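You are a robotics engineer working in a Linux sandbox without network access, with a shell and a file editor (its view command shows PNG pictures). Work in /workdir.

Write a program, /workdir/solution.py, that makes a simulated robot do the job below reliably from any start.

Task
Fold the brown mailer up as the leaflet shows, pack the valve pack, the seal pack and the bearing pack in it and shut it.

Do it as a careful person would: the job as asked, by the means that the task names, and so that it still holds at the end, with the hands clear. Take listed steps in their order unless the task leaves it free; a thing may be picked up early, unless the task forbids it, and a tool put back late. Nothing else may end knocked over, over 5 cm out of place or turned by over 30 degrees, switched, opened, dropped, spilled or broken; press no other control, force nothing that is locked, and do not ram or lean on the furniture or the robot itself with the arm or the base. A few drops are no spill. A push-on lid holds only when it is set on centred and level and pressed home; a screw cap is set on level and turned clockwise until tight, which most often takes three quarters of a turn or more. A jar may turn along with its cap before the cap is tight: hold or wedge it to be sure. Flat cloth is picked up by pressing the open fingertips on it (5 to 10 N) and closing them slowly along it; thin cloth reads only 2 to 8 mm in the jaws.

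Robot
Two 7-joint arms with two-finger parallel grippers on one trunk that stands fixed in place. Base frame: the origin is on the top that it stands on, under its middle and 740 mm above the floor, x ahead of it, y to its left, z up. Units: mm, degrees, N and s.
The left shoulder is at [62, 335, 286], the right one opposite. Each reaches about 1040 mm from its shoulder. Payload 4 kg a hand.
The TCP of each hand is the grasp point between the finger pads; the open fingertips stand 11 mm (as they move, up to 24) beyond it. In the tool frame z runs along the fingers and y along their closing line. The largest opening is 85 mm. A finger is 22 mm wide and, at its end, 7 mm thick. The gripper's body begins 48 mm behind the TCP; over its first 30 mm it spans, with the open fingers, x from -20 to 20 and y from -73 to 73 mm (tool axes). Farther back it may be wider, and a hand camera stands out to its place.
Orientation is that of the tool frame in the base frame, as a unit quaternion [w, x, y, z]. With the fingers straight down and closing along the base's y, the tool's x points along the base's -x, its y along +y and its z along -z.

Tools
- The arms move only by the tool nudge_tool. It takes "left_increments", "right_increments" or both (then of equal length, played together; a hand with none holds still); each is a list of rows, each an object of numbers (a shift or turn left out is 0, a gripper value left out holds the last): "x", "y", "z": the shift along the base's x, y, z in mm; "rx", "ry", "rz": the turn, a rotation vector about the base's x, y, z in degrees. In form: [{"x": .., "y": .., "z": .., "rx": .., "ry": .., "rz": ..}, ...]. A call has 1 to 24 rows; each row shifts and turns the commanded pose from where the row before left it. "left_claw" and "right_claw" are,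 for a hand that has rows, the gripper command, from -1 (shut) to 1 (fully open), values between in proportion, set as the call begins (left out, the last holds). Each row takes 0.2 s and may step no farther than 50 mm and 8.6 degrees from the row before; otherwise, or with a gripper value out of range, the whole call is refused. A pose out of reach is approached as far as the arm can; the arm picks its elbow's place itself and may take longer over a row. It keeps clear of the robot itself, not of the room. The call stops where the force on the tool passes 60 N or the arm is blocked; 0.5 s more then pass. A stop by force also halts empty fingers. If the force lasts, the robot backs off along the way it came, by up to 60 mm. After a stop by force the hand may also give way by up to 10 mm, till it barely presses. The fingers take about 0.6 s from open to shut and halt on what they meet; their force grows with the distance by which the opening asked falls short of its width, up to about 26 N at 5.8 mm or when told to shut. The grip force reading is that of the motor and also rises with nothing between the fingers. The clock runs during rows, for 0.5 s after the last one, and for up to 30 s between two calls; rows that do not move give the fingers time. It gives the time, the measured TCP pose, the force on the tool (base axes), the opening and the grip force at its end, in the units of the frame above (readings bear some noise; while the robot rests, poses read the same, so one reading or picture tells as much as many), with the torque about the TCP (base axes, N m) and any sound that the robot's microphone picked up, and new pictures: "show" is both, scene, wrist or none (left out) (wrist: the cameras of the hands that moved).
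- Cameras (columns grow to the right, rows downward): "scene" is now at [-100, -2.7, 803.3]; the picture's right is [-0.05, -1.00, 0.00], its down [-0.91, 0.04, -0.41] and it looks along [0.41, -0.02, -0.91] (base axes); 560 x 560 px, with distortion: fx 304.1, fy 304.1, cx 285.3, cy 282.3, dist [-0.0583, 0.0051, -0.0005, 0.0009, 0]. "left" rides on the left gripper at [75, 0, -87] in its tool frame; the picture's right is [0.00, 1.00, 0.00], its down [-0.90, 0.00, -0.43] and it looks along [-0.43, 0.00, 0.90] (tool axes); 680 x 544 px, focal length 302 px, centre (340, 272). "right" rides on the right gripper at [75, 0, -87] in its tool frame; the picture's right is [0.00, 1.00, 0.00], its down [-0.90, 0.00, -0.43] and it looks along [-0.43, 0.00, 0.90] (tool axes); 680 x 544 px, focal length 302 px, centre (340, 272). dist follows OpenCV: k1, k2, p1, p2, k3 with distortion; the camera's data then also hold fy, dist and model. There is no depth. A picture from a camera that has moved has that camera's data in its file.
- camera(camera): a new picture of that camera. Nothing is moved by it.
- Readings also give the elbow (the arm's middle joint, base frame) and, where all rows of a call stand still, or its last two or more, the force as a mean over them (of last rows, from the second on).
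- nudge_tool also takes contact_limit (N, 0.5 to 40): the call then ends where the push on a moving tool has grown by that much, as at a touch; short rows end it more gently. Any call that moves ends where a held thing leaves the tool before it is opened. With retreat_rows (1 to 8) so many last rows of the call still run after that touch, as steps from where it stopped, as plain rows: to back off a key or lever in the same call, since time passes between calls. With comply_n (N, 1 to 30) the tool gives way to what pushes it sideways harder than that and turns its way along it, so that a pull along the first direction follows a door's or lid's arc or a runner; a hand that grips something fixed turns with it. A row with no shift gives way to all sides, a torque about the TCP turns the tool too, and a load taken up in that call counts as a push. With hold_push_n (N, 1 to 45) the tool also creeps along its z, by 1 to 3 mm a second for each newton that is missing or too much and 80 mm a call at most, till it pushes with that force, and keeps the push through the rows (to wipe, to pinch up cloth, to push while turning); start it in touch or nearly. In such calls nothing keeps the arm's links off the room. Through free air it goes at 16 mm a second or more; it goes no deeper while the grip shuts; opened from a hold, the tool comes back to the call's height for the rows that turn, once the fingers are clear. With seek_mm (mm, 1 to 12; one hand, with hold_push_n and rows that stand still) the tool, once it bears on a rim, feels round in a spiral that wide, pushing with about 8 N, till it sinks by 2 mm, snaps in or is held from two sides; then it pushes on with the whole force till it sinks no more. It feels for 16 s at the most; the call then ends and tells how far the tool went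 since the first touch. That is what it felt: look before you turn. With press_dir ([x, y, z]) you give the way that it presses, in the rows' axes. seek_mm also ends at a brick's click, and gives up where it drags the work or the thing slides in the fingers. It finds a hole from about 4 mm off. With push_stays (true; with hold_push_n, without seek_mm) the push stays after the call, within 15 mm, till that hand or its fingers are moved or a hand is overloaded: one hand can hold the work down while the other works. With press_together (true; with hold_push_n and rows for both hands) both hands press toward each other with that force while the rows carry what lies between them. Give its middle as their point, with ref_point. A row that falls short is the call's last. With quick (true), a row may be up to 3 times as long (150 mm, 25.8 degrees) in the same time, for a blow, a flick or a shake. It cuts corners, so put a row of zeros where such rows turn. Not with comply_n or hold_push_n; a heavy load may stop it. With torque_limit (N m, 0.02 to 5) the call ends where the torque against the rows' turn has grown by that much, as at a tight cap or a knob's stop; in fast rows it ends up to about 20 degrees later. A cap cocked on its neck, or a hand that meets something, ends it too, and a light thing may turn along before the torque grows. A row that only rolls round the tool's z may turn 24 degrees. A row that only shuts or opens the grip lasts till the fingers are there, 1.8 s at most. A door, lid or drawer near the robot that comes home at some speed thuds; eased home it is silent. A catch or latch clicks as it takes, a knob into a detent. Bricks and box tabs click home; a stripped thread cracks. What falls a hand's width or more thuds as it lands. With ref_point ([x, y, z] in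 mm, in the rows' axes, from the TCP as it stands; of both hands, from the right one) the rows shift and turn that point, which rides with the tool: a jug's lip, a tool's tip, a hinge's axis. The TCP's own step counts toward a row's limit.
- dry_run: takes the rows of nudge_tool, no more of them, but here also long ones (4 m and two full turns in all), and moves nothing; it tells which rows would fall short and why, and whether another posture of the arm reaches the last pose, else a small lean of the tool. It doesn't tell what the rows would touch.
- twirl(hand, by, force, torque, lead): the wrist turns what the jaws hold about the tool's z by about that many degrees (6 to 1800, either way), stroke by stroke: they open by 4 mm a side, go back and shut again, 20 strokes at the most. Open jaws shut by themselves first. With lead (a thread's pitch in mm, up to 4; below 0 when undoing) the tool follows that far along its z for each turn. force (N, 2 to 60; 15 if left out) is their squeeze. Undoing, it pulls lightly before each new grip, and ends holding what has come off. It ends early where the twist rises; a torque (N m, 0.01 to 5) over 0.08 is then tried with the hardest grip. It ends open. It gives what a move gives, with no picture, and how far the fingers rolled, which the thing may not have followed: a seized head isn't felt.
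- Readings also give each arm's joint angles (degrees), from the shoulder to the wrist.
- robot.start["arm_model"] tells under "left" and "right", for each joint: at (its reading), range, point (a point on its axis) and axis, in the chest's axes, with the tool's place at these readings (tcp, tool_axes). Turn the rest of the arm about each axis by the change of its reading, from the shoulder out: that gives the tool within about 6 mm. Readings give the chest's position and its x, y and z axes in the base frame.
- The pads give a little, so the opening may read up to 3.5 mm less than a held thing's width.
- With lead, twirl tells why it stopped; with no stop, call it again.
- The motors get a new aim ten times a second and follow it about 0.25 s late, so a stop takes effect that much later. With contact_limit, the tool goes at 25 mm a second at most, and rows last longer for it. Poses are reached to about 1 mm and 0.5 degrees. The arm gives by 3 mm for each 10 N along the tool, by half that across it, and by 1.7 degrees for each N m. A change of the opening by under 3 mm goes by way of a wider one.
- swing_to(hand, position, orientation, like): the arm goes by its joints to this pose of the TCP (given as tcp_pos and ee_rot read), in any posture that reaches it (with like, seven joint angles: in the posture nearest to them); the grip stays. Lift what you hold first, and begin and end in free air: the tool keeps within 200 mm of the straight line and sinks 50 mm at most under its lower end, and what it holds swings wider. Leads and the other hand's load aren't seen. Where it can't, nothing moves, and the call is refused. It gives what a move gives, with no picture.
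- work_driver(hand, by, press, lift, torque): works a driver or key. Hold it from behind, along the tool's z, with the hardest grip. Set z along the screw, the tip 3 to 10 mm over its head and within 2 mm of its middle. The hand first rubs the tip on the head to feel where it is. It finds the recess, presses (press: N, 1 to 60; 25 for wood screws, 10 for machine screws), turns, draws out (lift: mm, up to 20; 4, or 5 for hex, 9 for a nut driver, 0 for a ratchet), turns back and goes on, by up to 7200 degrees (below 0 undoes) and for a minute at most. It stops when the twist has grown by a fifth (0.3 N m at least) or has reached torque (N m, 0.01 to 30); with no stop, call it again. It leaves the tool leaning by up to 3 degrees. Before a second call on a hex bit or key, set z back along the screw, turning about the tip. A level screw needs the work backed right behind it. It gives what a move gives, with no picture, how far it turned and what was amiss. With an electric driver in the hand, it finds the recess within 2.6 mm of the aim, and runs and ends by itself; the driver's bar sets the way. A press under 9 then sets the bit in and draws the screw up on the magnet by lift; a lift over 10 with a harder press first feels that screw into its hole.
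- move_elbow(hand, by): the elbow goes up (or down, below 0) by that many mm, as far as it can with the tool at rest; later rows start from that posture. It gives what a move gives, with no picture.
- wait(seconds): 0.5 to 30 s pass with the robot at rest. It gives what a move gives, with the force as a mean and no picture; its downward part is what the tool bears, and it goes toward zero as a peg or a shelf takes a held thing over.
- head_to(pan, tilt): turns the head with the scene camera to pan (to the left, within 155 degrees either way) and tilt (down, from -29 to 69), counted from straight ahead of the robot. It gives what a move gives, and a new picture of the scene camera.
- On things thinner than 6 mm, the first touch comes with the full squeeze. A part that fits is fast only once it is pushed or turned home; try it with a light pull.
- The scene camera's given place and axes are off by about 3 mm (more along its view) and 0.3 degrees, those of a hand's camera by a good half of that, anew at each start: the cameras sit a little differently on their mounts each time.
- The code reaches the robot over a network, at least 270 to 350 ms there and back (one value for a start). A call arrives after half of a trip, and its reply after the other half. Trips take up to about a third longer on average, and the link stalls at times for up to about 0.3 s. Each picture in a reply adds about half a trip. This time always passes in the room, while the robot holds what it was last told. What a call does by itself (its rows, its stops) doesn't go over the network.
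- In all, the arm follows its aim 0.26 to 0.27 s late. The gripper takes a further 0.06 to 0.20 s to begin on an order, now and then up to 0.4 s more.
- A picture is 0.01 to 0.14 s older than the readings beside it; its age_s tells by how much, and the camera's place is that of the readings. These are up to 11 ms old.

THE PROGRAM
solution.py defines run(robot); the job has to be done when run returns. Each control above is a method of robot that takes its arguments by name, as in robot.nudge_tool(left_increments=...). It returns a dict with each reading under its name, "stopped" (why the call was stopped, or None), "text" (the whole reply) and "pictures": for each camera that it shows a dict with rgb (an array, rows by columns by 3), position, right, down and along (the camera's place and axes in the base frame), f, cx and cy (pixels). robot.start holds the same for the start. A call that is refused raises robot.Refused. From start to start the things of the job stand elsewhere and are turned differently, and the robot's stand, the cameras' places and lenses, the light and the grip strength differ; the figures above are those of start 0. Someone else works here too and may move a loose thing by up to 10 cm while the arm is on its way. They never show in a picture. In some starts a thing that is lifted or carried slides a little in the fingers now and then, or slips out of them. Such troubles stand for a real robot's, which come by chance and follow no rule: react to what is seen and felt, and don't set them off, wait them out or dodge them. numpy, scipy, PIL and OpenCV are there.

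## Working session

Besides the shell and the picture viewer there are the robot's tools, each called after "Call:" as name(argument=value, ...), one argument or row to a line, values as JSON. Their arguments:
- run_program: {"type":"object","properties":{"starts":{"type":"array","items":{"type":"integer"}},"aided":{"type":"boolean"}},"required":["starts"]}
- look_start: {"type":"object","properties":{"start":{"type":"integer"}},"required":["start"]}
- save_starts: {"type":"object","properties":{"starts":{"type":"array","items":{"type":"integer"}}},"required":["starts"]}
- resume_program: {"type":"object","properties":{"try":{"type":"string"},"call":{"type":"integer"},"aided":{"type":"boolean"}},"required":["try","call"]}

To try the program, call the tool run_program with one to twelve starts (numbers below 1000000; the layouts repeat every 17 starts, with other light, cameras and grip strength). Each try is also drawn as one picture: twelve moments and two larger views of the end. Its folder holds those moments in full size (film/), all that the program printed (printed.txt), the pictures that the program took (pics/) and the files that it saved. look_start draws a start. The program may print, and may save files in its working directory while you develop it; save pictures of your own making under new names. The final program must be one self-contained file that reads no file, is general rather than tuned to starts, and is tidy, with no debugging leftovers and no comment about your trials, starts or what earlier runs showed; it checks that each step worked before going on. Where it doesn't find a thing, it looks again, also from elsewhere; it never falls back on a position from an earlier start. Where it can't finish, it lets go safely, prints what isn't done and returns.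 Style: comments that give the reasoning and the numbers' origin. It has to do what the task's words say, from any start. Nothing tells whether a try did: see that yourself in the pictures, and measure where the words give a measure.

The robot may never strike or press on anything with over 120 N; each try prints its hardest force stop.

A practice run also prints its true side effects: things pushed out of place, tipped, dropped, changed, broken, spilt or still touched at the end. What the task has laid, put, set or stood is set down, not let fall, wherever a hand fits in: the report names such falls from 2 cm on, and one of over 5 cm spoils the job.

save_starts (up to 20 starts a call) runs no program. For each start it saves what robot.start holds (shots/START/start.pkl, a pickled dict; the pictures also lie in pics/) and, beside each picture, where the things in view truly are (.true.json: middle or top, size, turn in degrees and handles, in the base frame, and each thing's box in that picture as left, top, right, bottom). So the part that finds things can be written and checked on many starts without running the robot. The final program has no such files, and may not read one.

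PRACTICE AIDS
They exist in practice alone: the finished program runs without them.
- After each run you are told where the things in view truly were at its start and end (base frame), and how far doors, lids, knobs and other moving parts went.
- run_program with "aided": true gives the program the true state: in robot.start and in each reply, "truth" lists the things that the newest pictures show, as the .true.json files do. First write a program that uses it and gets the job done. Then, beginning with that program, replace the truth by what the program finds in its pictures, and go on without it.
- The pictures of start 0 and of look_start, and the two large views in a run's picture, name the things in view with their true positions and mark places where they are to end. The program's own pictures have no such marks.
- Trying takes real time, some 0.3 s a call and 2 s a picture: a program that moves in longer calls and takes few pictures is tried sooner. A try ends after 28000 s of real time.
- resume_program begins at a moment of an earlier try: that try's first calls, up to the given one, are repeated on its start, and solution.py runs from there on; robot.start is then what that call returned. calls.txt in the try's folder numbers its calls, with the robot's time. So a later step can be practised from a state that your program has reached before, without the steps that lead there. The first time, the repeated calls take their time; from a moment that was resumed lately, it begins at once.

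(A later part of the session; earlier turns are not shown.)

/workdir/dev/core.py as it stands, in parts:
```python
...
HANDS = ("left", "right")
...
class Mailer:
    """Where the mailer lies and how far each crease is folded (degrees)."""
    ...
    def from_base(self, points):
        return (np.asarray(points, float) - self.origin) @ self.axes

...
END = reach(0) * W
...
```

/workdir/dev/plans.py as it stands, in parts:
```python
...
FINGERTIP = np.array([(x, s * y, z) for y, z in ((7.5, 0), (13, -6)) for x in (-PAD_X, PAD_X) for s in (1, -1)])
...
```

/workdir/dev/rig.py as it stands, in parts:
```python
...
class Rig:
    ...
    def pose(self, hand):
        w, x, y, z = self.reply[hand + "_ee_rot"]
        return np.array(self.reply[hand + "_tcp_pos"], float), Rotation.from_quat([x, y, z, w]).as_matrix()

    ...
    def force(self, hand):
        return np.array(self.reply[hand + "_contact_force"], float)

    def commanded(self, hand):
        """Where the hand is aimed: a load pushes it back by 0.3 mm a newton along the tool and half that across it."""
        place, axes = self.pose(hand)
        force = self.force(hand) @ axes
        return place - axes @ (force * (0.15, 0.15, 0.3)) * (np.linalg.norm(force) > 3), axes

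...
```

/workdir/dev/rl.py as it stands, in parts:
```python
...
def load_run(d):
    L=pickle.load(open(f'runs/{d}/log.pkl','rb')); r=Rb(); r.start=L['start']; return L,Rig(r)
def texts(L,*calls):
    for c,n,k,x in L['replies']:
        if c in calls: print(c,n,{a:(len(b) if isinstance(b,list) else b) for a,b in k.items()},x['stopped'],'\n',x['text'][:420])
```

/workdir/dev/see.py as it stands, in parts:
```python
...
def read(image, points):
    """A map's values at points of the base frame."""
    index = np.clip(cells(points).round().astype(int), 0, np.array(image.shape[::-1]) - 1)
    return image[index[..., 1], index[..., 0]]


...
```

```bash
cd /workdir; ls runs | tail -20; cat dev/lib2.py dev/rl.py dev/q1.py dev/mk.sh dev/mkreh.py; cat dev/mock.py; du -sh runs; df -h . | tail -1
```

```text
045_start12
046_start10
046_start11
046_start13
046_start3
046_start5
046_start6
047_start17
047_start18
047_start19
047_start20
047_start21
047_start22
047_start23
047_start24
047_start25
048_start10
048_start12
048_start16
048_start4
import os; os.environ['PARTS']=os.environ.get('PARTS','core rig see scene plans place')
exec(open('/workdir/dev/lib.py').read())
def scene_data(n):
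    f=glob.glob(f'data/scene{n}.pkl')
    return pickle.load(open(f[0],'rb'))
def load_scene(n,rig=None):
    d=scene_data(n); r,T,M=load(n); r.start|=d['reply']; rig=rig or Rig(r); sc=Scene(rig)
    sc.room=Room.__new__(Room); vars(sc.room).update(d['room']); sc.room.table=Rectangle.__new__(Rectangle); vars(sc.room.table).update(d['table'])
    sc.box=Mailer(*d['box']); sc.packs={k:Pack(*p) for k,p in d['packs'].items()}; rig.obstacles.append(sc.room.gap)
    return sc
def reh():
    return [(Mailer(0,0,0,f),Step([Plan(*p) for p in s[0]],[Plan(*p) for p in s[1]],g)) for f,s,g in pickle.load(open('data/reh.pkl','rb'))]
def picture(sc,boxes=(),name=None):
    im=np.full(MAP.shape[:2]+(3,),255,np.uint8); im[sc.room.table.inside(MAP)>0]=(170,220,170); im[sc.room.gap(np.dstack([MAP,np.full(MAP.shape[:2],0)]))<0]=(90,90,255)
    im[sc.room.gap(np.dstack([MAP,np.full(MAP.shape[:2],300)]))<0]=(200,200,200)
    for k,b in enumerate([sc.box,*boxes]):
        for f in b.faces()[::2]: cv2.polylines(im,[cells(f).round().astype(np.int32)],True,[(150,80,0),(255,0,0),(0,0,0),(255,0,255)][min(k,3)])
    for p in sc.packs.values(): im[painted([cv2.convexHull(p.corners()[:,:2].astype(np.float32))[:,0]])>0]=(255,150,0)
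    for p in ((10,0),(60,333),(60,-333)): cv2.circle(im,tuple(cells(np.array(p)).astype(int).tolist()),12,(0,0,0),-1)
    return im[110:460,90:570][::-1,::-1].copy()
exec(open('/workdir/dev/lib2.py').read())
def load_run(d):
    L=pickle.load(open(f'runs/{d}/log.pkl','rb')); r=Rb(); r.start=L['start']; return L,Rig(r)
def texts(L,*calls):
    for c,n,k,x in L['replies']:
        if c in calls: print(c,n,{a:(len(b) if isinstance(b,list) else b) for a,b in k.items()},x['stopped'],'\n',x['text'][:420])
exec(open('/workdir/dev/rl.py').read())
for d in sys.argv[1:]:
  L,rig=load_run(d); last={}
  for c,n,k,x in L['replies']:
    if n=='camera': continue
    rig.reply=x
    for h in HANDS:
        p=rig.pose(h); q=rig.arms[h].joints(p); e=rig.arms[h].balls(p,q,0)[13,:3]; dv=np.linalg.norm(e-x[h+'_elbow'])
        if abs(dv-last.get(h,0))>45: last[h]=dv; print(d[-2:],c,h,round(dv),np.round(x[h+'_elbow']),np.round(x[h+'_joint angles']),q.round())
cd /workdir; export OMP_NUM_THREADS=1 OPENBLAS_NUM_THREADS=1
echo "$@" | tr ' ' '\n' | xargs -P2 -I{} sh -c 'timeout 500 python3 -u dev/mock.py {} > mock/{}.out 2>&1'
for n in "$@"; do cat mock/$n.out; done | sed 's/fold_ear_be+ fold_ear_fe+ fold_ear_be- fold_ear_fe-/EARS/; s/prise_i+ bend_outer_lifting_1 prise_i- bend_outer_lifting_-1/SIDES/; s/fold_wing_1 fold_wing_-1 bend_tuck_folding/FLAPS/; s/overfold EARS SIDES roll_1 roll_-1/BOX/; s/_spare_places/-sp/g; s/_berths/-IN/g; s/carry_//g; s/prise_front haul drag tip_floor drag/WALLS/' | cut -c1-500
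exec(open('/workdir/dev/lib2.py').read())
t=time.time(); R=[(b.folds,([tuple(p) for p in s.plans],[tuple(p) for p in s.holds]),s.folds) for b,s in rehearsal()]
pickle.dump(R,open('data/reh.pkl','wb')); print([(len(r[1][0]),len(r[1][1])) for r in R],time.time()-t)
# offline stand-in for the robot: kinematics only; vision is stubbed
import os, pickle, json, numpy as np
from scipy.spatial.transform import Rotation
os.chdir('/workdir')
class Mock:
    class Refused(Exception): pass
    def __init__(s,n,ns):
        s.ns=ns; s.start=pickle.load(open(f'/workdir/shots/{n}/start.pkl','rb')); s.t=0; s.calls=0
        s.d=pickle.load(open(f'data/scene{n}.pkl','rb')); s.start|=s.d['reply']; s.start.pop('truth',None)
        s.arms={h:ns['Arm'](s.start,h) for h in ('left','right')}
        s.P={}; s.w={'left':85,'right':85}
        for h in s.arms:
            w,x,y,z=s.start[h+'_ee_rot']; s.P[h]=(np.array(s.start[h+'_tcp_pos']),Rotation.from_quat([x,y,z,w]).as_matrix())
    def reply(s,stopped=None):
        r=dict(s.start); r['stopped']=stopped; r['text']='click click'; r['time_s']=s.t; s.calls+=1; r['pictures']={}
        for h,(p,R) in s.P.items():
            x,y,z,w=Rotation.from_matrix(R).as_quat(); r[h+'_tcp_pos']=list(p); r[h+'_ee_rot']=[w,x,y,z]; r[h+'_gripper_width']=max(s.w[h],3)
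            r[h+'_joint angles']=list(s.arms[h].joints(s.P[h]))
        return r
    def nudge_tool(s,**k):
        n=0; worst={}
        for h in s.P:
            if h+'_claw' in k: s.w[h]=(k[h+'_claw']+1)*42.5
            n=max(n,len(k.get(h+'_increments',[])))
        assert 1<=n<=24
        stop=None
        if k.get('contact_limit',9)<4: n=max(1,int(n*(.6 if n<10 else .93))); stop='touch'
        for i in range(n):
            B={}
            for h in s.P:
                if h+'_increments' in k:
                    r=k[h+'_increments'][i]; d=np.array([r.get(a,0) for a in ('x','y','z','rx','ry','rz')])
                    assert np.linalg.norm(d[:3])<=50 and np.linalg.norm(d[3:])<=8.6
                    s.P[h]=(s.P[h][0]+d[:3],Rotation.from_rotvec(d[3:],degrees=True).as_matrix()@s.P[h][1])
                j=s.arms[h].joints(s.P[h])
                sl=s.arms[h].slack(j)
                if sl<0: worst[h]=min(worst.get(h,(99,)),(round(sl),str(j.round())))
                B[h]=s.arms[h].balls(s.P[h],j,s.w[h])
                g=(s.ns['post_gap'](B[h][6:,:3])-B[h][6:,3]).min()
                if g<0: worst[h+' post']=min(worst.get(h+' post',(99,)),(round(g),))
            g=s.ns['ball_gap'](*B.values())
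            if g<0: worst['arms']=min(worst.get('arms',(99,)),(round(g),))
        s.t+=n*.2+.9
        if worst: s.ns['say']('!! MOCK call',s.calls,worst,brief=True)
        return s.reply(stop)
    def wait(s,seconds): s.t+=seconds; return s.reply()
def build(n,log):
    src=''.join(open(f'dev/{f}.py').read() for f in 'core rig see scene plans place job'.split())
    ns={'MOCK':True,'LOG':log,'TAIL':99}; exec(compile(src,'solution.py','exec'),ns); m=Mock(n,ns); S=ns['Scene']; d=m.d
    def survey(sc):
        sc.room=ns['Room'].__new__(ns['Room']); vars(sc.room).update(d['room']); sc.room.table=ns['Rectangle'].__new__(ns['Rectangle']); vars(sc.room.table).update(d['table'])
        sc.box=ns['Mailer'](*d['box']); sc.packs={k:ns['Pack'](*p) for k,p in d['packs'].items()}; sc.rig.obstacles.append(sc.room.gap); sc.park()
    def look(sc): m.t+=2.5; return sc.box
    def search(sc,name,last=None): m.t+=2.5; return last
    S.survey,S.look,S.search=survey,look,search
    R=ns['Rig']; w=R.width; J=ns['Job']; c=J.reach_over; held=[0]
    def reach_over(j,name,t): r=c(j,name,t); held[0]=r[1].jaws[0]; return r
    J.reach_over=reach_over; R.width=lambda r,h: held[0] if h in r.laden else w(r,h)
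    if os.path.exists('data/reh.pkl') and not os.environ.get('FRESH'):
        ns['rehearsal']=lambda:[(ns['Mailer'](0,0,0,f),ns['Step']([ns['Plan'](*p) for p in s[0]],[ns['Plan'](*p) for p in s[1]],g)) for f,s,g in pickle.load(open('data/reh.pkl','rb'))]
    exec(compile(open('dev/dbg.py').read(),'dbg.py','exec'),ns)
    return ns,m
if __name__=='__main__':
    import sys
    os.makedirs('mock',exist_ok=True)
    for n in sys.argv[1:]:
        ns,m=build(int(n),f'mock/{n}.txt'); print('start',n,end=': '); ns['run'](m)
778M	runs
/dev/vda        252G  2.2G   79G   3% /
```

```bash
cd /workdir; grep -v '^    \[' runs/048_start4/log.txt | cut -c1-230 | head -120
```

```text
  valve pack [ 141. -209.   19.] (85, 40, 20) true [ 141. -209.   10. -161.]
  seal pack [ 202. -357.   64.] (60, 45, 17) true [ 201. -358.    9. -116.]
  bearing pack [213. 424.  67.] (75, 35, 17) true [ 213.  423.    9. -112.]
places [188.  92. 100.] [345   0  90] [390.  -0.  90.] cpu 29
  look[13 62s] (188,93,100) shift 1 edges 333 stray 0.039 n1 cpu 0.5  | err 1.6
prise front [13 62s]
  way[14 72s] 10 left lean(-0,-0,-v)@[ -30. -148.   13.] hold lean(-0,12,+u)@[-30.  35.   6.]
  look[17 73s] (187,93,100) shift 1 edges 235 stray 0.040 n1 cpu 0.5  | err 0.8
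  look[22 79s] (187,93,100) shift 0 edges 230 stray 0.033 n1 cpu 0.5  | err 0.8
  look[30 92s] (187,93,100) shift 1 edges 243 stray 0.031 n1 cpu 0.7 front=57 | err 0.6
haul [30 92s]
  look[35 99s] (187,94,100) shift 1 edges 388 stray 0.037 n1 cpu 0.5  | err 1.2
drag [37 104s]
  tip 20 right lean(-0,-10,+u)@[-30. -72.  31.] hold lean(-0,22,+v)@[ 45. 150.   8.]
tip_floor [38 108s]
  look[41 110s] (392,-0,90) shift 2 edges 285 stray 0.031 n1 cpu 0.8 front=81 | err 1.5 tilt 3
  look[46 123s] (394,1,90) shift 4 edges 124 stray 0.016 n1 cpu 0.5 front=87 | err 4.0 tilt 3 front:87/82
  look[58 154s] (392,-1,90) shift 4 edges 659 stray 0.026 n1 cpu 1.0 back=63 lid=-1 | err 3.7 front:86/82
drag [59 158s]
  look[66 168s] (345,-1,90) shift 2 edges 741 stray 0.021 n1 cpu 0.7 front=63 | err 2.5
overfold [66 168s]
  way[67 177s] 22 left lean(-0,-10,-v)@[  70. -123.   36.] hold lean(-0,-0,+u)@[-75.  30.   4.]
  look[70 178s] (344,-2,90) shift 1 edges 544 stray 0.020 n1 cpu 0.6  | err 1.6
  look[75 184s] (344,-1,90) shift 0 edges 512 stray 0.020 n1 cpu 0.6  | err 0.8
  look[80 194s] (344,-1,90) shift 0 edges 538 stray 0.020 n1 cpu 0.8 front=79 | err 1.1
fold_ear be+ [80 194s]
  way[82 204s] 22 left lean(26,-22,-v)@[161. 121.  18.] hold lean(-0,-0,-v)@[-70. -10.   4.]
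  look[85 205s] (344,-0,91) shift 2 edges 574 stray 0.022 n1 cpu 0.5  | err 2.7
  look[90 211s] (345,-1,91) shift 1 edges 566 stray 0.024 n1 cpu 0.6  | err 3.2
  look[95 219s] (345,-0,90) shift 1 edges 589 stray 0.029 n1 cpu 0.9 be+=80~14 | err 2.3
fold_ear fe+ [95 219s]
  way[96 227s] 41 left lean(12,-0,-v)@[164. -97.  32.] hold lean(-0,-0,-v)@[-70. -10.   4.]
  look[99 229s] (345,0,90) shift 1 edges 625 stray 0.044 n1 cpu 0.8 be+=78~14 | err 2.9
  look[104 236s] (346,0,90) shift 1 edges 618 stray 0.033 n1 cpu 1.0 front=73 back=66 fe+=80~15 be+=78~14 | err 2.2 fe+:80/76
fold_ear be- [104 236s]
  way[107 250s] 22 right lean(-38,-19,-u)@[-161.  121.   18.] hold lean(-0,-0,-v)@[ 45. -10.   4.]
  look[110 251s] (346,1,90) shift 1 edges 565 stray 0.037 n1 cpu 0.9 fe+=82~15 be+=76~14 | err 3.2 fe+:82/76
  look[115 258s] (347,1,90) shift 1 edges 547 stray 0.026 n1 cpu 1.0 fe+=82~15 be+=75~14 | err 3.3 fe+:82/76
  look[120 266s] (346,3,90) shift 2 edges 314 stray 0.030 n1 cpu 1.3 fe+=82~15 be+=74~14 be-=81~15 | err 4.5 fe+:82/76 be+:74/79
fold_ear fe- [120 266s]
  way[121 275s] 41 right lean(-12,-0,-u)@[-164. -101.   30.] hold lean(-0,-0,-v)@[ 45. -10.   4.]
  look[124 276s] (347,-1,90) shift 4 edges 326 stray 0.039 n1 cpu 1.3 fe+=82~15 be+=72~15 be-=83~15 | err 2.4 fe+:82/76 be-:83/79 be+:72/79
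  look[129 285s] (347,-1,90) shift 1 edges 313 stray 0.038 n1 cpu 1.5 fe+=82~15 be+=72~15 fe-=80~15 be-=86~14 | err 2.2 fe+:82/76 be-:86/79 be+:72/79
prise i+ [129 285s]
  way[132 297s] 24 left lean(-0,-15,+u)@[257.   7.  15.] hold lean(-0,-0,-v)@[-45. -10.   4.]
  look[135 298s] (347,-1,90) shift 1 edges 273 stray 0.060 n1 cpu 1.4 fe+=80~3 be+=71~15 fe-=82~15 be-=86~15 | err 2.3 fe-:82/78 fe+:80/76 be-:86/79 be+:71/79
  look[140 305s] (347,-1,90) shift 0 edges 313 stray 0.053 n1 cpu 1.2 be+=70~15 fe-=82~15 be-=86~15 | err 2.4 fe-:82/78 fe+:80/76 be-:86/79 be+:70/79
  look[148 319s] (347,-0,90) shift 0 edges 366 stray 0.052 n1 cpu 1.4 be+=71~15 i+=54 fe-=82~15 be-=86~15 | err 2.3 fe-:82/78 fe+:79/76 be-:86/79 be+:71/79
bend outer_lifting 1 [148 319s]
  way[150 328s] 19 left lean(36,0,-v)@[224.   0.  64.] hold lean(-22,-0,-u)@[-45.  20.   8.]
  look[153 330s] (348,0,90) shift 1 edges 459 stray 0.033 n1 cpu 1.3 fe+=77~3 be+=72~15 fe-=77~3 be-=89~14 | err 2.9 be-:89/79 OVERRIDE
  look[158 337s] (348,0,90) shift 3 edges 375 stray 0.031 n1 cpu 0.9 lid=3 be+=73~15 be-=82~14 | err 3.1
  look[166 351s] (348,0,90) shift 0 edges 279 stray 0.051 n2 cpu 1.7 lid=-2 be+=76~15 o+=45 i+=52 be-=107~13 | err 3.2 be-:107/79 OVERRIDE
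prise i- [166 351s]
  way[168 360s] 24 right lean(-0,-15,-u)@[-257.    7.   15.] hold lean(-0,-0,-v)@[ 45. -10.   4.]
  look[171 361s] (348,0,90) shift 4 edges 217 stray 0.045 n1 cpu 0.9 be+=79~15 fe-=80~3 be-=79~14 | err 2.8
  look[176 368s] (348,1,90) shift 1 edges 215 stray 0.040 n1 cpu 1.0 be+=79~15 be-=79~14 | err 3.8
  look[184 381s] (349,0,90) shift 2 edges 386 stray 0.037 n1 cpu 1.2 fe+=77~7 be+=82~15 be-=79~15 i-=51 | err 3.1
bend outer_lifting -1 [184 381s]
  way[186 391s] 19 right lean(-39,0,-v)@[-227.    0.   62.] hold lean(12,-0,+u)@[ 70. -10.   6.]
  look[189 392s] (348,-1,90) shift 2 edges 413 stray 0.024 n1 cpu 1.2 lid=3 fe+=76~7 be+=86~14 be-=80~15 | err 2.3 be+:86/79
  look[194 399s] (348,-1,90) shift 1 edges 391 stray 0.030 n1 cpu 1.2 fe+=76~8 be+=90~14 be-=80~15 | err 2.0 fe-:81/78 be+:90/79 OVERRIDE
  !! Slip a pose was out of reach [197 411s]
  look[201 416s] (350,-1,90) shift 3 edges 250 stray 0.039 n1 cpu 1.5 lid=6~3 fe+=76~9 be+=81~14 be-=84 o-=45 i-=54 | err 1.8 i-:54/51 be-:84/79
roll 1 [201 416s]
  way[203 427s] 25 left lean(45,-8,-v)@[209.  -8.  77.] hold lean(-0,-0,-u)@[-89.   0.  48.]
  look[206 429s] (349,-0,90) shift 2 edges 398 stray 0.052 n1 cpu 1.1 lid=2 fe+=77~4 be+=84~14 | err 2.7 be-:84/79 be+:84/79
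  look[214 442s] (349,0,90) shift 0 edges 454 stray 0.080 n2 cpu 1.8 front=93 back=92 lid=-2 be+=75~3 o+=38 fe-=111~7 be-=112~7 | err 3.0 fe-:111/105 be-:112/104
  look[227 466s] (348,0,91) shift 2 edges 290 stray 0.091 n2 cpu 1.3 fe+=90 be+=90 o+=90 t+=90 i+=90 fe-=90~3 be-=90~3 | err 2.6 fe-:90/101 t+:90/85 i+:90/94 be-:90/103 OVERRIDE
roll -1 [227 466s]
  approach failed: an arm was stopped on its way 6 33 [(29, 'right'), (28, 'right'), (28, 'right'), (27, 'right'), (26, 'right'), (25, 'right')]
  !! Slip an arm was stopped on its way [230 483s]
  look[233 485s] (347,-1,90) shift 2 edges 261 stray 0.048 n1 cpu 0.5 t+=85 i+=94 fe-=101~5 be-=103~5 | err 1.9 fe-:101/88 i-:54/51 OVERRIDE
roll -1 [233 485s]
  approach failed: an arm was stopped on its way 6 33 [(29, 'right'), (28, 'right'), (28, 'right'), (27, 'right'), (26, 'right'), (25, 'right')]
  !! Slip an arm was stopped on its way [234 490s]
  look[237 491s] (347,-1,90) shift 2 edges 245 stray 0.049 n1 cpu 0.6 fe-=88~6 | err 1.8 i-:54/51
roll -1 [237 491s]
  way[238 496s] 29 right lean(-45,-8,-v)@[-209.   -8.   77.] hold lean(-0,-0,+u)@[ 70. -10.   4.]
  look[241 497s] (347,-1,90) shift 0 edges 238 stray 0.050 n1 cpu 0.5  | err 1.7 i-:55/51
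  look[246 504s] (347,-1,90) shift 0 edges 231 stray 0.045 n1 cpu 1.1 fe-=88~8 be-=103~8 | err 2.4 i-:55/51
  look[256 521s] (347,-2,90) shift 2 edges 160 stray 0.033 n1 cpu 0.6 lid=2~4 be-=90 o-=91 t-=90 i-=90 | err 1.2 i-:90/100 t-:90/80 lid:2/-1 OVERRIDE
```

```bash
cd /workdir; sed -n '1,200p' runs/048_start12/log.txt | awk '/prise front/{f=1} f' | cut -c1-200 | head -100
```

```text
prise front [12 58s]
    [13 67s] r[  37. -146.   15.] F[ 0.8 -0.7 -0.1] w0.1 l[31. 53. 16.] F[ 0.7  0.3 -0.3] w0.0
  way[13 67s] 17 right lean(-15,-0,-v)@[  37. -148.   15.] hold lean(-0,12,+u)@[30. 52.  6.]
  look[16 69s] (266,-62,105) shift 1 edges 276 stray 0.022 n1 cpu 0.5  | err 1.2
    [17 72s] l[30. 50.  6.] F[ 0.7 -0.8  0.7] w0.0
    [18 74s] l[29. 51.  3.] F[ 9.7  0.7 38.9] w0.0
  look[21 75s] (266,-62,105) shift 0 edges 275 stray 0.021 n1 cpu 0.5  | err 1.1
    [22 78s] r[  37. -147.    3.] F[-0.2 -0.4  0.1] w0.1
    [23 80s] r[  38. -140.    3.] F[-0.3 -1.  -0.4] w0.1 stopped in row 7 (right hand): the force on the tool changed by as much as was asked; the commanded pose now l
    [24 82s] r[  38. -140.    4.] F[  0.2 -10.7  -0.8] w0.1
    [25 85s] r[ 38. -53.  57.] F[-0.7 -0.  -0.1] w0.1
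    [26 86s] r[ 37. -74.  71.] F[ 0.   0.8 -0.5] w0.1
  look[29 88s] (266,-62,105) shift 1 edges 308 stray 0.021 n2 cpu 1.0 front=-0 | err 1.6
prise front [29 88s]
    [30 93s] r[  38. -147.   15.] F[-0.8  0.  -0.5] w0.1
  way[30 93s] 33 right lean(-15,-0,-v)@[  37. -148.   15.] hold lean(-0,12,+u)@[30. 52.  6.]
  look[33 95s] (266,-62,105) shift 0 edges 280 stray 0.022 n1 cpu 0.5  | err 1.6
    [34 98s] r[  37. -148.    4.] F[ 0.3 -0.8  0.2] w0.1
    [35 100s] r[  37. -140.    3.] F[ 0.5 -0.4  0.3] w0.1 stopped in row 7 (right hand): the force on the tool changed by as much as was asked; the commanded pose now l
    [36 102s] r[  37. -140.    3.] F[ 1.2 -9.4  0.1] w0.1
    [37 105s] r[ 37. -53.  56.] F[-0.1  0.5 -0.3] w0.1
    [38 106s] r[ 37. -75.  69.] F[ 0.2 -0.9 -0.3] w0.1
  look[41 108s] (266,-62,105) shift 0 edges 306 stray 0.021 n2 cpu 1.1 front=14 | err 1.5
prise front [41 108s]
    [42 114s] r[  38. -147.   14.] F[ 0.2 -1.   0.4] w0.1
  way[42 114s] 33 right lean(-15,-0,-v)@[  37. -148.   15.] hold lean(-0,12,+u)@[30. 52.  6.]
  look[45 115s] (266,-63,105) shift 0 edges 271 stray 0.023 n1 cpu 0.5  | err 0.7
    [46 118s] r[  37. -146.    2.] F[ 0.1 -0.3  0.1] w0.1
    [47 119s] r[  37. -138.    4.] F[-0.3 -6.4  0.5] w0.1
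    [48 123s] r[ 36. -57.  59.] F[ 0.1 -3.1 -0.6] w0.1
    [49 124s] r[ 37. -75.  72.] F[ 0.  -0.7 -0.1] w0.1
  look[52 126s] (266,-63,105) shift 0 edges 277 stray 0.022 n1 cpu 0.7 front=55 | err 0.6
haul [52 126s]
    [53 129s] l[32. 53. 10.] F[-0.1 -0.4 -0.4] w0.0
    [55 136s] r[-31. -82.  90.] F[-0.2 -0.1 -0.4] w71.8 l[ 305. -142.  307.] F[ 0.8 -0.   1.2] w0.0
  look[58 138s] (266,-62,105) shift 0 edges 358 stray 0.027 n1 cpu 0.5  | err 1.0
    [59 141s] r[-29. -73.  39.] F[-0.2 -0.1  0. ] w71.8
    [60 143s] r[-28. -70.  37.] F[ 1.2  3.1 16. ] w3.2
drag [60 143s]
    [61 145s] r[-29. -71.  34.] F[-0.8  1.6  5.3] w2.7
  tip 21 right lean(-0,-10,+u)@[-30. -72.  31.] hold lean(-0,22,+u)@[ 45. 150.   7.]
tip_floor [61 145s]
  look[64 146s] (391,-0,91) shift 3 edges 228 stray 0.025 n1 cpu 0.7 front=84 | err 4.6 tilt 6
    [65 154s] l[ 45. 151.  17.] F[-0.1  0.   1. ] w0.0
  look[68 155s] (393,-1,90) shift 5 edges 119 stray 0.013 n1 cpu 0.5  | err 4.9 tilt 5
    [69 158s] l[ 44. 149.   8.] F[0.2 0.1 0.7] w0.0
    [70 160s] l[ 45. 150.   3.] F[ 2.2  1.5 19.5] w0.0
    [71 164s] r[-29.  94. 169.] F[-6.9  1.1 24.9] w2.7
    [72 165s] r[-29.  94. 169.] F[-5.  -0.3 17.8] w3.3
    [73 169s] l[ 45. 151.  14.] F[ 0.  -0.2 -0.4] w0.0
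    [76 182s] l[268.  72. 306.] F[ 0.3  0.2 -0.2] w0.0
    [77 188s] r[-27. 180. 119.] F[-1.8  4.7 12.6] w2.9
    [78 191s] r[-27. -69.  33.] F[-0.6  1.2  6.6] w3.2
  look[81 192s] (393,-0,90) shift 1 edges 379 stray 0.035 n1 cpu 0.9 back=63 lid=4 | err 4.2 tilt 6 lid:4/-0
    [82 196s] l[270.  70. 306.] F[ 0.4 -0.3  0.3] w0.0
drag [82 196s]
    [83 197s] r[-28. -76.  36.] F[ 0.8 -4.4 10.2] w2.8
    [84 201s] r[-27. -57.  34.] F[-0.4 -0.3  9.7] w2.8
    [85 203s] r[-29. -79.  34.] F[-1.6 -0.9 11.3] w3.1
    [86 204s] r[-27. -97.  76.] F[0.  0.3 0.3] w37.9
  look[89 206s] (344,-2,91) shift 3 edges 282 stray 0.032 n1 cpu 0.7 front=60 back=51 lid=18 | err 1.6 back:51/62 lid:18/-1 OVERRIDE
overfold [89 206s]
    [90 216s] r[ -32. -122.   35.] F[-0.2 -0.9  0.2] w0.2 l[75. 15. 15.] F[ 0.3 -0.2  1.1] w0.0
  way[90 216s] 24 right lean(-0,-24,-v)@[ -35. -122.   35.] hold lean(-0,-0,+v)@[75. 15.  4.]
  look[93 217s] (344,-2,90) shift 2 edges 269 stray 0.023 n1 cpu 0.5 back=62 lid=-1 | err 1.7
    [94 220s] l[75. 15.  5.] F[-0.5  0.1  0.3] w0.0
    [95 222s] l[75. 14.  2.] F[ 5.6  4.6 38. ] w0.0
  look[98 223s] (344,-2,90) shift 0 edges 259 stray 0.036 n1 cpu 0.5  | err 1.6
    [99 230s] r[-36. -36.  37.] F[-0.5 -4.8  3.4] w0.2
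    [100 231s] r[ -37. -116.   45.] F[-0.9  0.2  0.3] w0.2
  look[103 233s] (345,-2,90) shift 1 edges 276 stray 0.066 n2 cpu 1.7 front=76 | err 2.4
fold_ear be+ [103 233s]
  approach failed: the arms find no way to work together 26 136 []
  !! Trouble the arms find no way to work together [103 233s]
    [104 239s] l[77. 16. 11.] F[-0.5  0.5  0.3] w0.0
    [105 243s] l[270.  20. 307.] F[-0.3 -0.2 -0.4] w0.0 r[-269.   25.  307.] F[ 1.1 -0.8 -0.5] w0.2
```

```bash
cd /workdir; cat > dev/q2.py <<'EOF'
exec(open('/workdir/dev/rl.py').read())
np.set_printoptions(precision=1,suppress=True,linewidth=200)
def show(d,a,b,hand=None):
    L,rig=load_run(d); looks=L['looks']
    for c,n,k,x in L['replies']:
        if a<=c<=b and n=='nudge_tool':
            lk=[l for l in looks if l['call']<c][-1]; T=Mailer(*lk['true']); rig.reply=x
            for h in HANDS:
                if h+'_increments' in k and hand in (None,h):
                    inc=np.array([[r[q] for q in 'xyz'] for r in k[h+'_increments']]).sum(0)@T.axes
                    p=rig.pose(h); c4=T.from_base(p[0]+(END+FINGERTIP[:4])@p[1].T)
                    print(d[-2:],c,h[0],len(k[h+'_increments']),'cmd',inc,'tip',c4.mean(0),'low',c4[:,2].min().round(1),'F',rig.force(h)@T.axes,'T',np.array(x[h+'_torque'])@T.axes*1000//10, 'stop' if x['stopped'] else '')
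if __name__=='__main__': show(sys.argv[1],int(sys.argv[2]),int(sys.argv[3]),*sys.argv[4:])
EOF
python3 dev/q2.py 048_start12 22 49; python3 dev/q2.py 048_start4 23 27; grep -n 'prise\|look' runs/048_start16/log.txt | head -20 | cut -c1-150; python3 dev/q2.py 048_start16 60 100
```

```text
12 22 r 1 cmd [ -0.2   0.  -12.5] tip [  37.1 -148.1    2.9] low 0.9 F [-0.2 -0.4  0.1] T [-2.  0.  0.] 
12 23 r 7 cmd [ 0.4 12.7  0.1] tip [  37.9 -140.8    3.2] low 1.2 F [-0.3 -1.  -0.4] T [-4. -1.  0.] stop
12 24 r 4 cmd [-0.4  8.  -1.7] tip [  37.8 -140.6    3.7] low 1.6 F [  0.2 -10.7  -0.8] T [-24.  -2.  -4.] 
12 25 r 14 cmd [-0.1 78.4 55.3] tip [ 38.  -53.7  57.1] low 55.1 F [-0.7 -0.  -0.1] T [-6.  6.  1.] 
12 26 r 1 cmd [  0. -22.  14.] tip [ 37.5 -74.5  70.9] low 68.9 F [ 0.   0.8 -0.5] T [-2. -2.  1.] 
12 30 r 3 cmd [ -0.3 -72.5 -55.8] tip [  37.8 -148.3   14.8] low 12.8 F [-0.8  0.  -0.5] T [-1. -1.  2.] 
12 34 r 1 cmd [ -0.7   1.2 -11.8] tip [  37.5 -148.9    3.6] low 1.6 F [ 0.3 -0.8  0.2] T [1. 3. 5.] 
12 35 r 8 cmd [ 0.5 13.1 -0.6] tip [  38.1 -141.2    3.1] low 1.1 F [ 0.5 -0.4  0.3] T [-2. -1. -1.] stop
12 36 r 4 cmd [-0.1  8.  -1.6] tip [  37.8 -141.     3.1] low 1.0 F [ 1.2 -9.4  0.1] T [-23.   2.  -1.] 
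12 37 r 14 cmd [-0.2 78.4 55.3] tip [ 38.  -54.2  55.7] low 53.7 F [-0.1  0.5 -0.3] T [ 0. -1. -2.] 
12 38 r 1 cmd [  0. -22.  14.] tip [ 38.1 -76.   69.4] low 67.4 F [ 0.2 -0.9 -0.3] T [ 0. -1.  0.] 
12 42 r 5 cmd [  0.  -71.9 -55.8] tip [  39.1 -148.2   14.3] low 12.3 F [ 0.2 -1.   0.4] T [-6. -1.  2.] 
12 46 r 1 cmd [ -1.3   0.9 -11.3] tip [  37.8 -146.     2.1] low 0.1 F [ 0.1 -0.3  0.1] T [0. 0. 0.] 
12 47 r 4 cmd [ 0.4 13.5 -0.6] tip [  37.9 -137.8    4.1] low 2.0 F [-0.3 -6.4  0.5] T [-5.  1.  1.] 
12 48 r 14 cmd [-0.2 78.4 55.3] tip [ 36.9 -56.6  59.2] low 57.2 F [ 0.1 -3.1 -0.6] T [-7. -3.  2.] 
12 49 r 1 cmd [  0. -22.  14.] tip [ 37.4 -74.9  72. ] low 70.1 F [ 0.  -0.7 -0.1] T [5. 2. 1.] 
t4 23 l 1 cmd [ -1.8   3.  -10.5] tip [ -30.8 -145.5    1.9] low 1.8 F [-0.   0.3 -0.5] T [-1.  0. -2.] 
t4 24 l 7 cmd [ 1.2 11.3 -0.9] tip [ -29.6 -140.5    1. ] low 0.9 F [-0.3  0.1 -0.1] T [-1.  1. -3.] stop
t4 25 l 4 cmd [ 0.1  8.  -1.5] tip [ -29.5 -140.2    0.2] low -0.1 F [  1.5 -13.5   0.3] T [-27.  -2.  -1.] 
t4 26 l 14 cmd [ 0.1 78.4 55.3] tip [-29.4 -54.9  54.2] low 54.1 F [-0.3 -3.7 -0.3] T [-6.  3.  2.] 
t4 27 l 1 cmd [ -0. -22.  14.] tip [-28.4 -75.2  69. ] low 68.9 F [ 0.6 -0.7  0.2] T [-3. -3. -2.] 
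18:  look[24 83s] (247,-284,110) shift 3 edges 400 stray 0.035 n1 cpu 0.5  | err 3.4
19:prise front [24 83s]
22:  look[30 105s] (248,-283,110) shift 2 edges 261 stray 0.023 n1 cpu 0.5  | err 1.9
25:  look[35 111s] (248,-283,110) shift 0 edges 237 stray 0.021 n1 cpu 0.6  | err 2.0
31:  look[43 124s] (249,-282,110) shift 1 edges 224 stray 0.015 n2 cpu 1.1 front=-0 | err 1.5
32:prise front [43 124s]
35:  look[47 130s] (248,-282,110) shift 0 edges 238 stray 0.020 n1 cpu 0.5  | err 1.7
41:  look[55 144s] (249,-282,110) shift 0 edges 224 stray 0.014 n2 cpu 1.2 front=0 | err 1.5
42:prise front [55 144s]
45:  look[59 150s] (248,-282,110) shift 0 edges 234 stray 0.019 n1 cpu 0.5  | err 1.6
51:  look[67 163s] (249,-282,110) shift 0 edges 225 stray 0.015 n2 cpu 1.1 front=-0 | err 1.5
52:prise front [67 163s]
55:  look[71 169s] (248,-282,110) shift 0 edges 234 stray 0.019 n1 cpu 0.5  | err 1.7
61:  look[79 182s] (248,-282,110) shift 0 edges 224 stray 0.016 n2 cpu 1.1 front=0 | err 1.6
62:prise front [79 182s]
65:  look[83 189s] (248,-282,110) shift 0 edges 232 stray 0.020 n1 cpu 0.5  | err 1.6
71:  look[91 203s] (248,-282,111) shift 0 edges 223 stray 0.016 n2 cpu 1.1 front=0 | err 1.5
72:prise front [91 203s]
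75:  look[95 210s] (248,-282,110) shift 0 edges 231 stray 0.020 n1 cpu 0.5  | err 1.3
81:  look[103 223s] (248,-282,111) shift 0 edges 222 stray 0.015 n2 cpu 1.2 front=0 | err 1.5
16 60 l 1 cmd [  0.2   0.6 -11.6] tip [ -71.3 -147.4    3.5] low 1.5 F [ 0.2  0.2 -0.6] T [ 1.  1. -3.] 
16 61 l 8 cmd [-0.  13.  -0.5] tip [ -71.9 -140.4    2.7] low 0.7 F [-0.7 -0.7  0.1] T [-1.  2.  0.] stop
16 62 l 4 cmd [ 0.5  8.  -1.2] tip [ -71.3 -140.4    1.3] low -0.8 F [-0.4 -6.8  0. ] T [-13.   2.   3.] 
16 63 l 14 cmd [-0.6 78.4 55.3] tip [-71.  -53.7  56.8] low 54.8 F [ 0.4  0.2 -0.1] T [-1. -1. -2.] 
16 64 l 1 cmd [  0.2 -22.   14. ] tip [-69.9 -76.6  70.2] low 68.2 F [-0.1 -0.5  0.3] T [0. 0. 1.] 
16 68 l 3 cmd [  0.9 -71.7 -55.8] tip [ -71.3 -148.    15.9] low 13.9 F [ 1.3 -0.5  0.9] T [2. 1. 1.] 
16 72 l 1 cmd [  0.4   1.7 -12.9] tip [ -70.7 -146.3    3.4] low 1.4 F [ 1.1  0.7 -0.3] T [2. 3. 0.] 
16 73 l 7 cmd [-0.3 11.9 -0.4] tip [ -70.6 -140.6    2.5] low 0.5 F [-0.3 -0.8  0.5] T [-2. -1. -2.] stop
16 74 l 4 cmd [-0.4  8.  -1. ] tip [ -71.  -140.4    1. ] low -1.1 F [ 0.6 -6.7  0.1] T [-14.   1.   1.] 
16 75 l 14 cmd [-0.6 78.4 55.3] tip [-71.6 -54.   55.9] low 53.9 F [ 0.6 -0.  -0.7] T [ 0.  0. -1.] 
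16 76 l 1 cmd [  0.2 -22.   14. ] tip [-72.3 -76.7  68.7] low 66.7 F [ 0.  -0.8 -0.7] T [-1. -2.  0.] 
16 80 l 3 cmd [  0.5 -71.5 -55.8] tip [ -69.8 -148.2   13.3] low 11.3 F [-0.1 -0.2 -0.6] T [-1.  0.  1.] 
16 84 l 1 cmd [ -1.3   1.8 -10.3] tip [ -72.1 -146.2    2.4] low 0.4 F [0.4 0.7 0.1] T [-2.  2.  4.] 
16 85 l 7 cmd [ 0.9 11.9  0.6] tip [ -70.9 -140.7    3.9] low 1.9 F [-0.3 -0.8  0.1] T [-2.  1.  4.] stop
16 86 l 4 cmd [-0.4  8.  -2.4] tip [ -70.9 -140.6    2. ] low -0.0 F [-1.5 -9.1 -0.1] T [-21.   5.   9.] 
16 87 l 14 cmd [-0.6 78.4 55.3] tip [-71.8 -53.8  58. ] low 56.0 F [-0.5  0.4  1.2] T [-2. -3. -2.] 
16 88 l 1 cmd [  0.2 -22.   14. ] tip [-71.6 -77.5  72. ] low 70.0 F [-0.3 -0.3 -0.7] T [ 1.  3. -4.] 
16 92 l 4 cmd [  0.9 -71.4 -55.8] tip [ -72.2 -148.1   15.1] low 13.1 F [-0.5  0.7 -0.2] T [ 4. -1. -1.] 
16 96 l 1 cmd [  1.2   0.9 -12.1] tip [ -70.6 -148.4    4.8] low 2.8 F [-0.3 -0.4  0.2] T [ 2. -2. -2.] 
16 97 l 8 cmd [-0.6 12.9 -1.8] tip [ -70.8 -141.4    0.9] low -1.1 F [-0.4 -1.3 -0.1] T [-3. -1.  0.] stop
16 98 l 4 cmd [-0.4  8.   0.6] tip [ -71.  -141.4    2.8] low 0.7 F [-2.5 -8.6 -0.3] T [-19.   2.   6.] 
16 99 l 14 cmd [-0.7 78.4 55.3] tip [-71.8 -56.6  58. ] low 56.0 F [-0.2  0.2  0. ] T [0. 0. 2.] 
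16 100 l 1 cmd [  0.2 -22.   14. ] tip [-72.1 -78.2  72.7] low 70.7 F [ 0.5  0.7 -0.7] T [-5. -2.  5.] 
```

```bash
cd /workdir; cat > dev/q3.py <<'EOF'
exec(open('/workdir/dev/rl.py').read())
np.set_printoptions(precision=2,suppress=True,linewidth=200)
pairs=[];E=[]
for d in sys.argv[1:]:
  L,rig=load_run(d); cmd={h:rig.pose(h)[0] for h in HANDS}; ok={h:True for h in HANDS}; last={h:None for h in HANDS}
  for c,n,k,x in L['replies']:
    if n=='camera': continue
    rig.reply=x
    for h in HANDS:
        if n=='swing_to' and k['hand']==h: cmd[h]=np.array(k['position']); last[h]=None
        if n=='nudge_tool' and h+'_increments' in k:
            inc=np.array([[r[q] for q in 'xyz'] for r in k[h+'_increments']])
            cmd[h]=cmd[h]+inc.sum(0)
            if x['stopped'] or 'hold_push_n' in k or 'out of reach' in x['text']: cmd[h]=rig.commanded(h)[0]; last[h]=None; continue
            e=rig.pose(h)[0]-cmd[h]
            if np.linalg.norm(rig.force(h))<2:
                if last[h] is not None: pairs.append((last[h],e,inc.sum(0),inc[-1]))
                last[h]=e
                if d.endswith('16') and h=='left' and c<100: print(c,len(inc),inc.sum(0),inc[-1],e)
            else: last[h]=None
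P=np.array(pairs); de=P[:,1]-P[:,0]; small=np.linalg.norm(P[:,2],axis=1)<30
print(len(P),'rms change',de.std(0),'small moves',small.sum(),de[small].std(0))
EOF
python3 dev/q3.py 048_start16 048_start12 048_start4 048_start10; python3 - <<'EOF'
exec(open('/workdir/dev/rl.py').read())
L,rig=load_run('048_start16'); texts(L,61); 
for c,n,k,x in L['replies']:
    if c==61: print(x['stopped'])
EOF
```

```text
6 15 [-51.42 303.16  54.5 ] [0. 0. 0.] [ 0.52 -0.46  2.1 ]
9 9 [ -68.6  -218.25 -218.17] [-5.01 -3.48 -5.11] [-0.18 -0.41 -0.43]
13 2 [  0.2   -3.05 -54.47] [  0.1   -1.53 -27.23] [-0.48 -0.56  0.43]
14 6 [  0.   0. -28.] [ 0.    0.   -4.67] [ 0.42 -0.06 -0.27]
15 2 [0. 0. 0.] [0. 0. 0.] [ 0.52 -0.26  0.23]
16 3 [ 0.  0. 85.] [ 0.    0.   28.33] [-0.38 -0.06  1.03]
17 24 [-452.56   61.1    22.37] [  0.52  -1.4  -34.01] [-0.21  1.04  1.56]
18 1 [  2.16  -0.55 -22.37] [  2.16  -0.55 -22.37] [ 0.52  0.49 -0.37]
19 1 [ -0.7   -0.9  -17.07] [ -0.7   -0.9  -17.07] [ 1.12 -0.01 -0.4 ]
21 4 [ 0.02 -0.05 85.  ] [ 0.01 -0.02 42.5 ] [-2.92 -2.25 -0.2 ]
25 24 [ 379.4  -122.51  223.39] [17.48 -7.41 11.38] [ 0.68 -0.95  1.51]
26 24 [ 233.45 -268.71 -240.08] [ -4.11  -9.76 -38.82] [-0.97  0.77  0.09]
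27 2 [ -8.43 -10.55 -59.85] [ -3.11  -2.96 -20.14] [ 0.76 -1.18 -0.06]
36 1 [ -0.56   1.55 -11.94] [ -0.56   1.55 -11.94] [ 0.82 -2.13  0.48]
39 14 [-73.55 -27.25  55.32] [-11.05  -4.09  -3.32] [-1.23  0.2  -0.28]
40 1 [20.63  7.64 14.  ] [20.63  7.64 14.  ] [-0.16 -0.44  0.32]
44 3 [ 66.51  25.55 -55.82] [ 21.71   9.99 -19.02] [-1.27 -0.19  0.64]
48 1 [ -0.01  -0.36 -12.64] [ -0.01  -0.36 -12.64] [-0.16 -0.33  1.08]
51 14 [-73.51 -27.38  55.32] [-11.05  -4.11  -3.32] [-0.4   0.63 -0.08]
52 1 [20.62  7.68 14.  ] [20.62  7.68 14.  ] [-1.02 -0.15 -0.68]
56 3 [ 67.05  25.02 -55.82] [ 9.56  4.33 -7.94] [-0.67 -0.26 -0.36]
60 1 [ -0.63  -0.05 -11.64] [ -0.63  -0.05 -11.64] [ 0.26 -0.02  0.18]
63 14 [-73.51 -27.38  55.32] [-11.05  -4.11  -3.32] [-0.59  0.7   0.02]
64 1 [20.62  7.68 14.  ] [20.62  7.68 14.  ] [-0.    2.02 -0.58]
68 3 [ 67.07  25.4  -55.82] [ 9.51  4.14 -7.99] [ 0.53 -0.38  0.94]
72 1 [ -1.7   -0.16 -12.94] [ -1.7   -0.16 -12.94] [ 0.34 -0.22  1.38]
75 14 [-73.49 -27.42  55.32] [-11.04  -4.12  -3.32] [-0.14  0.06 -0.88]
76 1 [20.61  7.69 14.  ] [20.61  7.69 14.  ] [ 0.85 -0.54 -2.08]
80 3 [ 66.99  24.95 -55.82] [ 9.33  4.25 -7.78] [ 0.16  1.31 -1.66]
84 1 [ -1.22  -1.84 -10.34] [ -1.22  -1.84 -10.34] [ 0.38  0.36 -2.22]
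87 14 [-73.5  -27.4   55.32] [-11.04  -4.12  -3.32] [-0.23 -0.16  1.22]
88 1 [20.61  7.69 14.  ] [20.61  7.69 14.  ] [1.35 0.45 1.22]
92 4 [ 66.74  25.25 -55.82] [10.73  4.94 -9.48] [ 0.21 -1.2   0.14]
96 1 [ -1.31   0.82 -12.14] [ -1.31   0.82 -12.14] [ 0.92 -0.42  1.98]
99 14 [-73.48 -27.46  55.32] [-11.04  -4.13  -3.32] [1.45 0.59 1.22]
192 rms change [0.96 0.86 0.88] small moves 76 [0.68 0.6  0.7 ]
61 nudge_tool {'left_increments': 8, 'contact_limit': 3} stopped in row 8 (left hand): the force on the tool changed by as much as was asked; the commanded pose now lies on the row's line, as far along as the tool got 
 time_s: 155.0
left_tcp_pos: [403.4, -295.7, 25.8]
left_ee_rot: [0.128, 0.976, 0.176, 0.023]
left_contact_force: [0.9, -0.4, 0.1]
left_torque: [-0.02, -0.01, 0.0]
left_gripper_width: 0.0
left_gripper_force: 34.5
left_joint angles: [-104.0, -67.4, -134.4, 59.9, -55.4, 56.7, -50.2]
left_elbow: [137.2, -55.0, 442.4]
right_tcp_pos: [242.9, -369.1, 25.1]
right_ee_rot: [-0.033, -0.175, 0.965, 0.195]
right_contact_force: [0.
stopped in row 8 (left hand): the force on the tool changed by as much as was asked; the commanded pose now lies on the row's line, as far along as the tool got
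```

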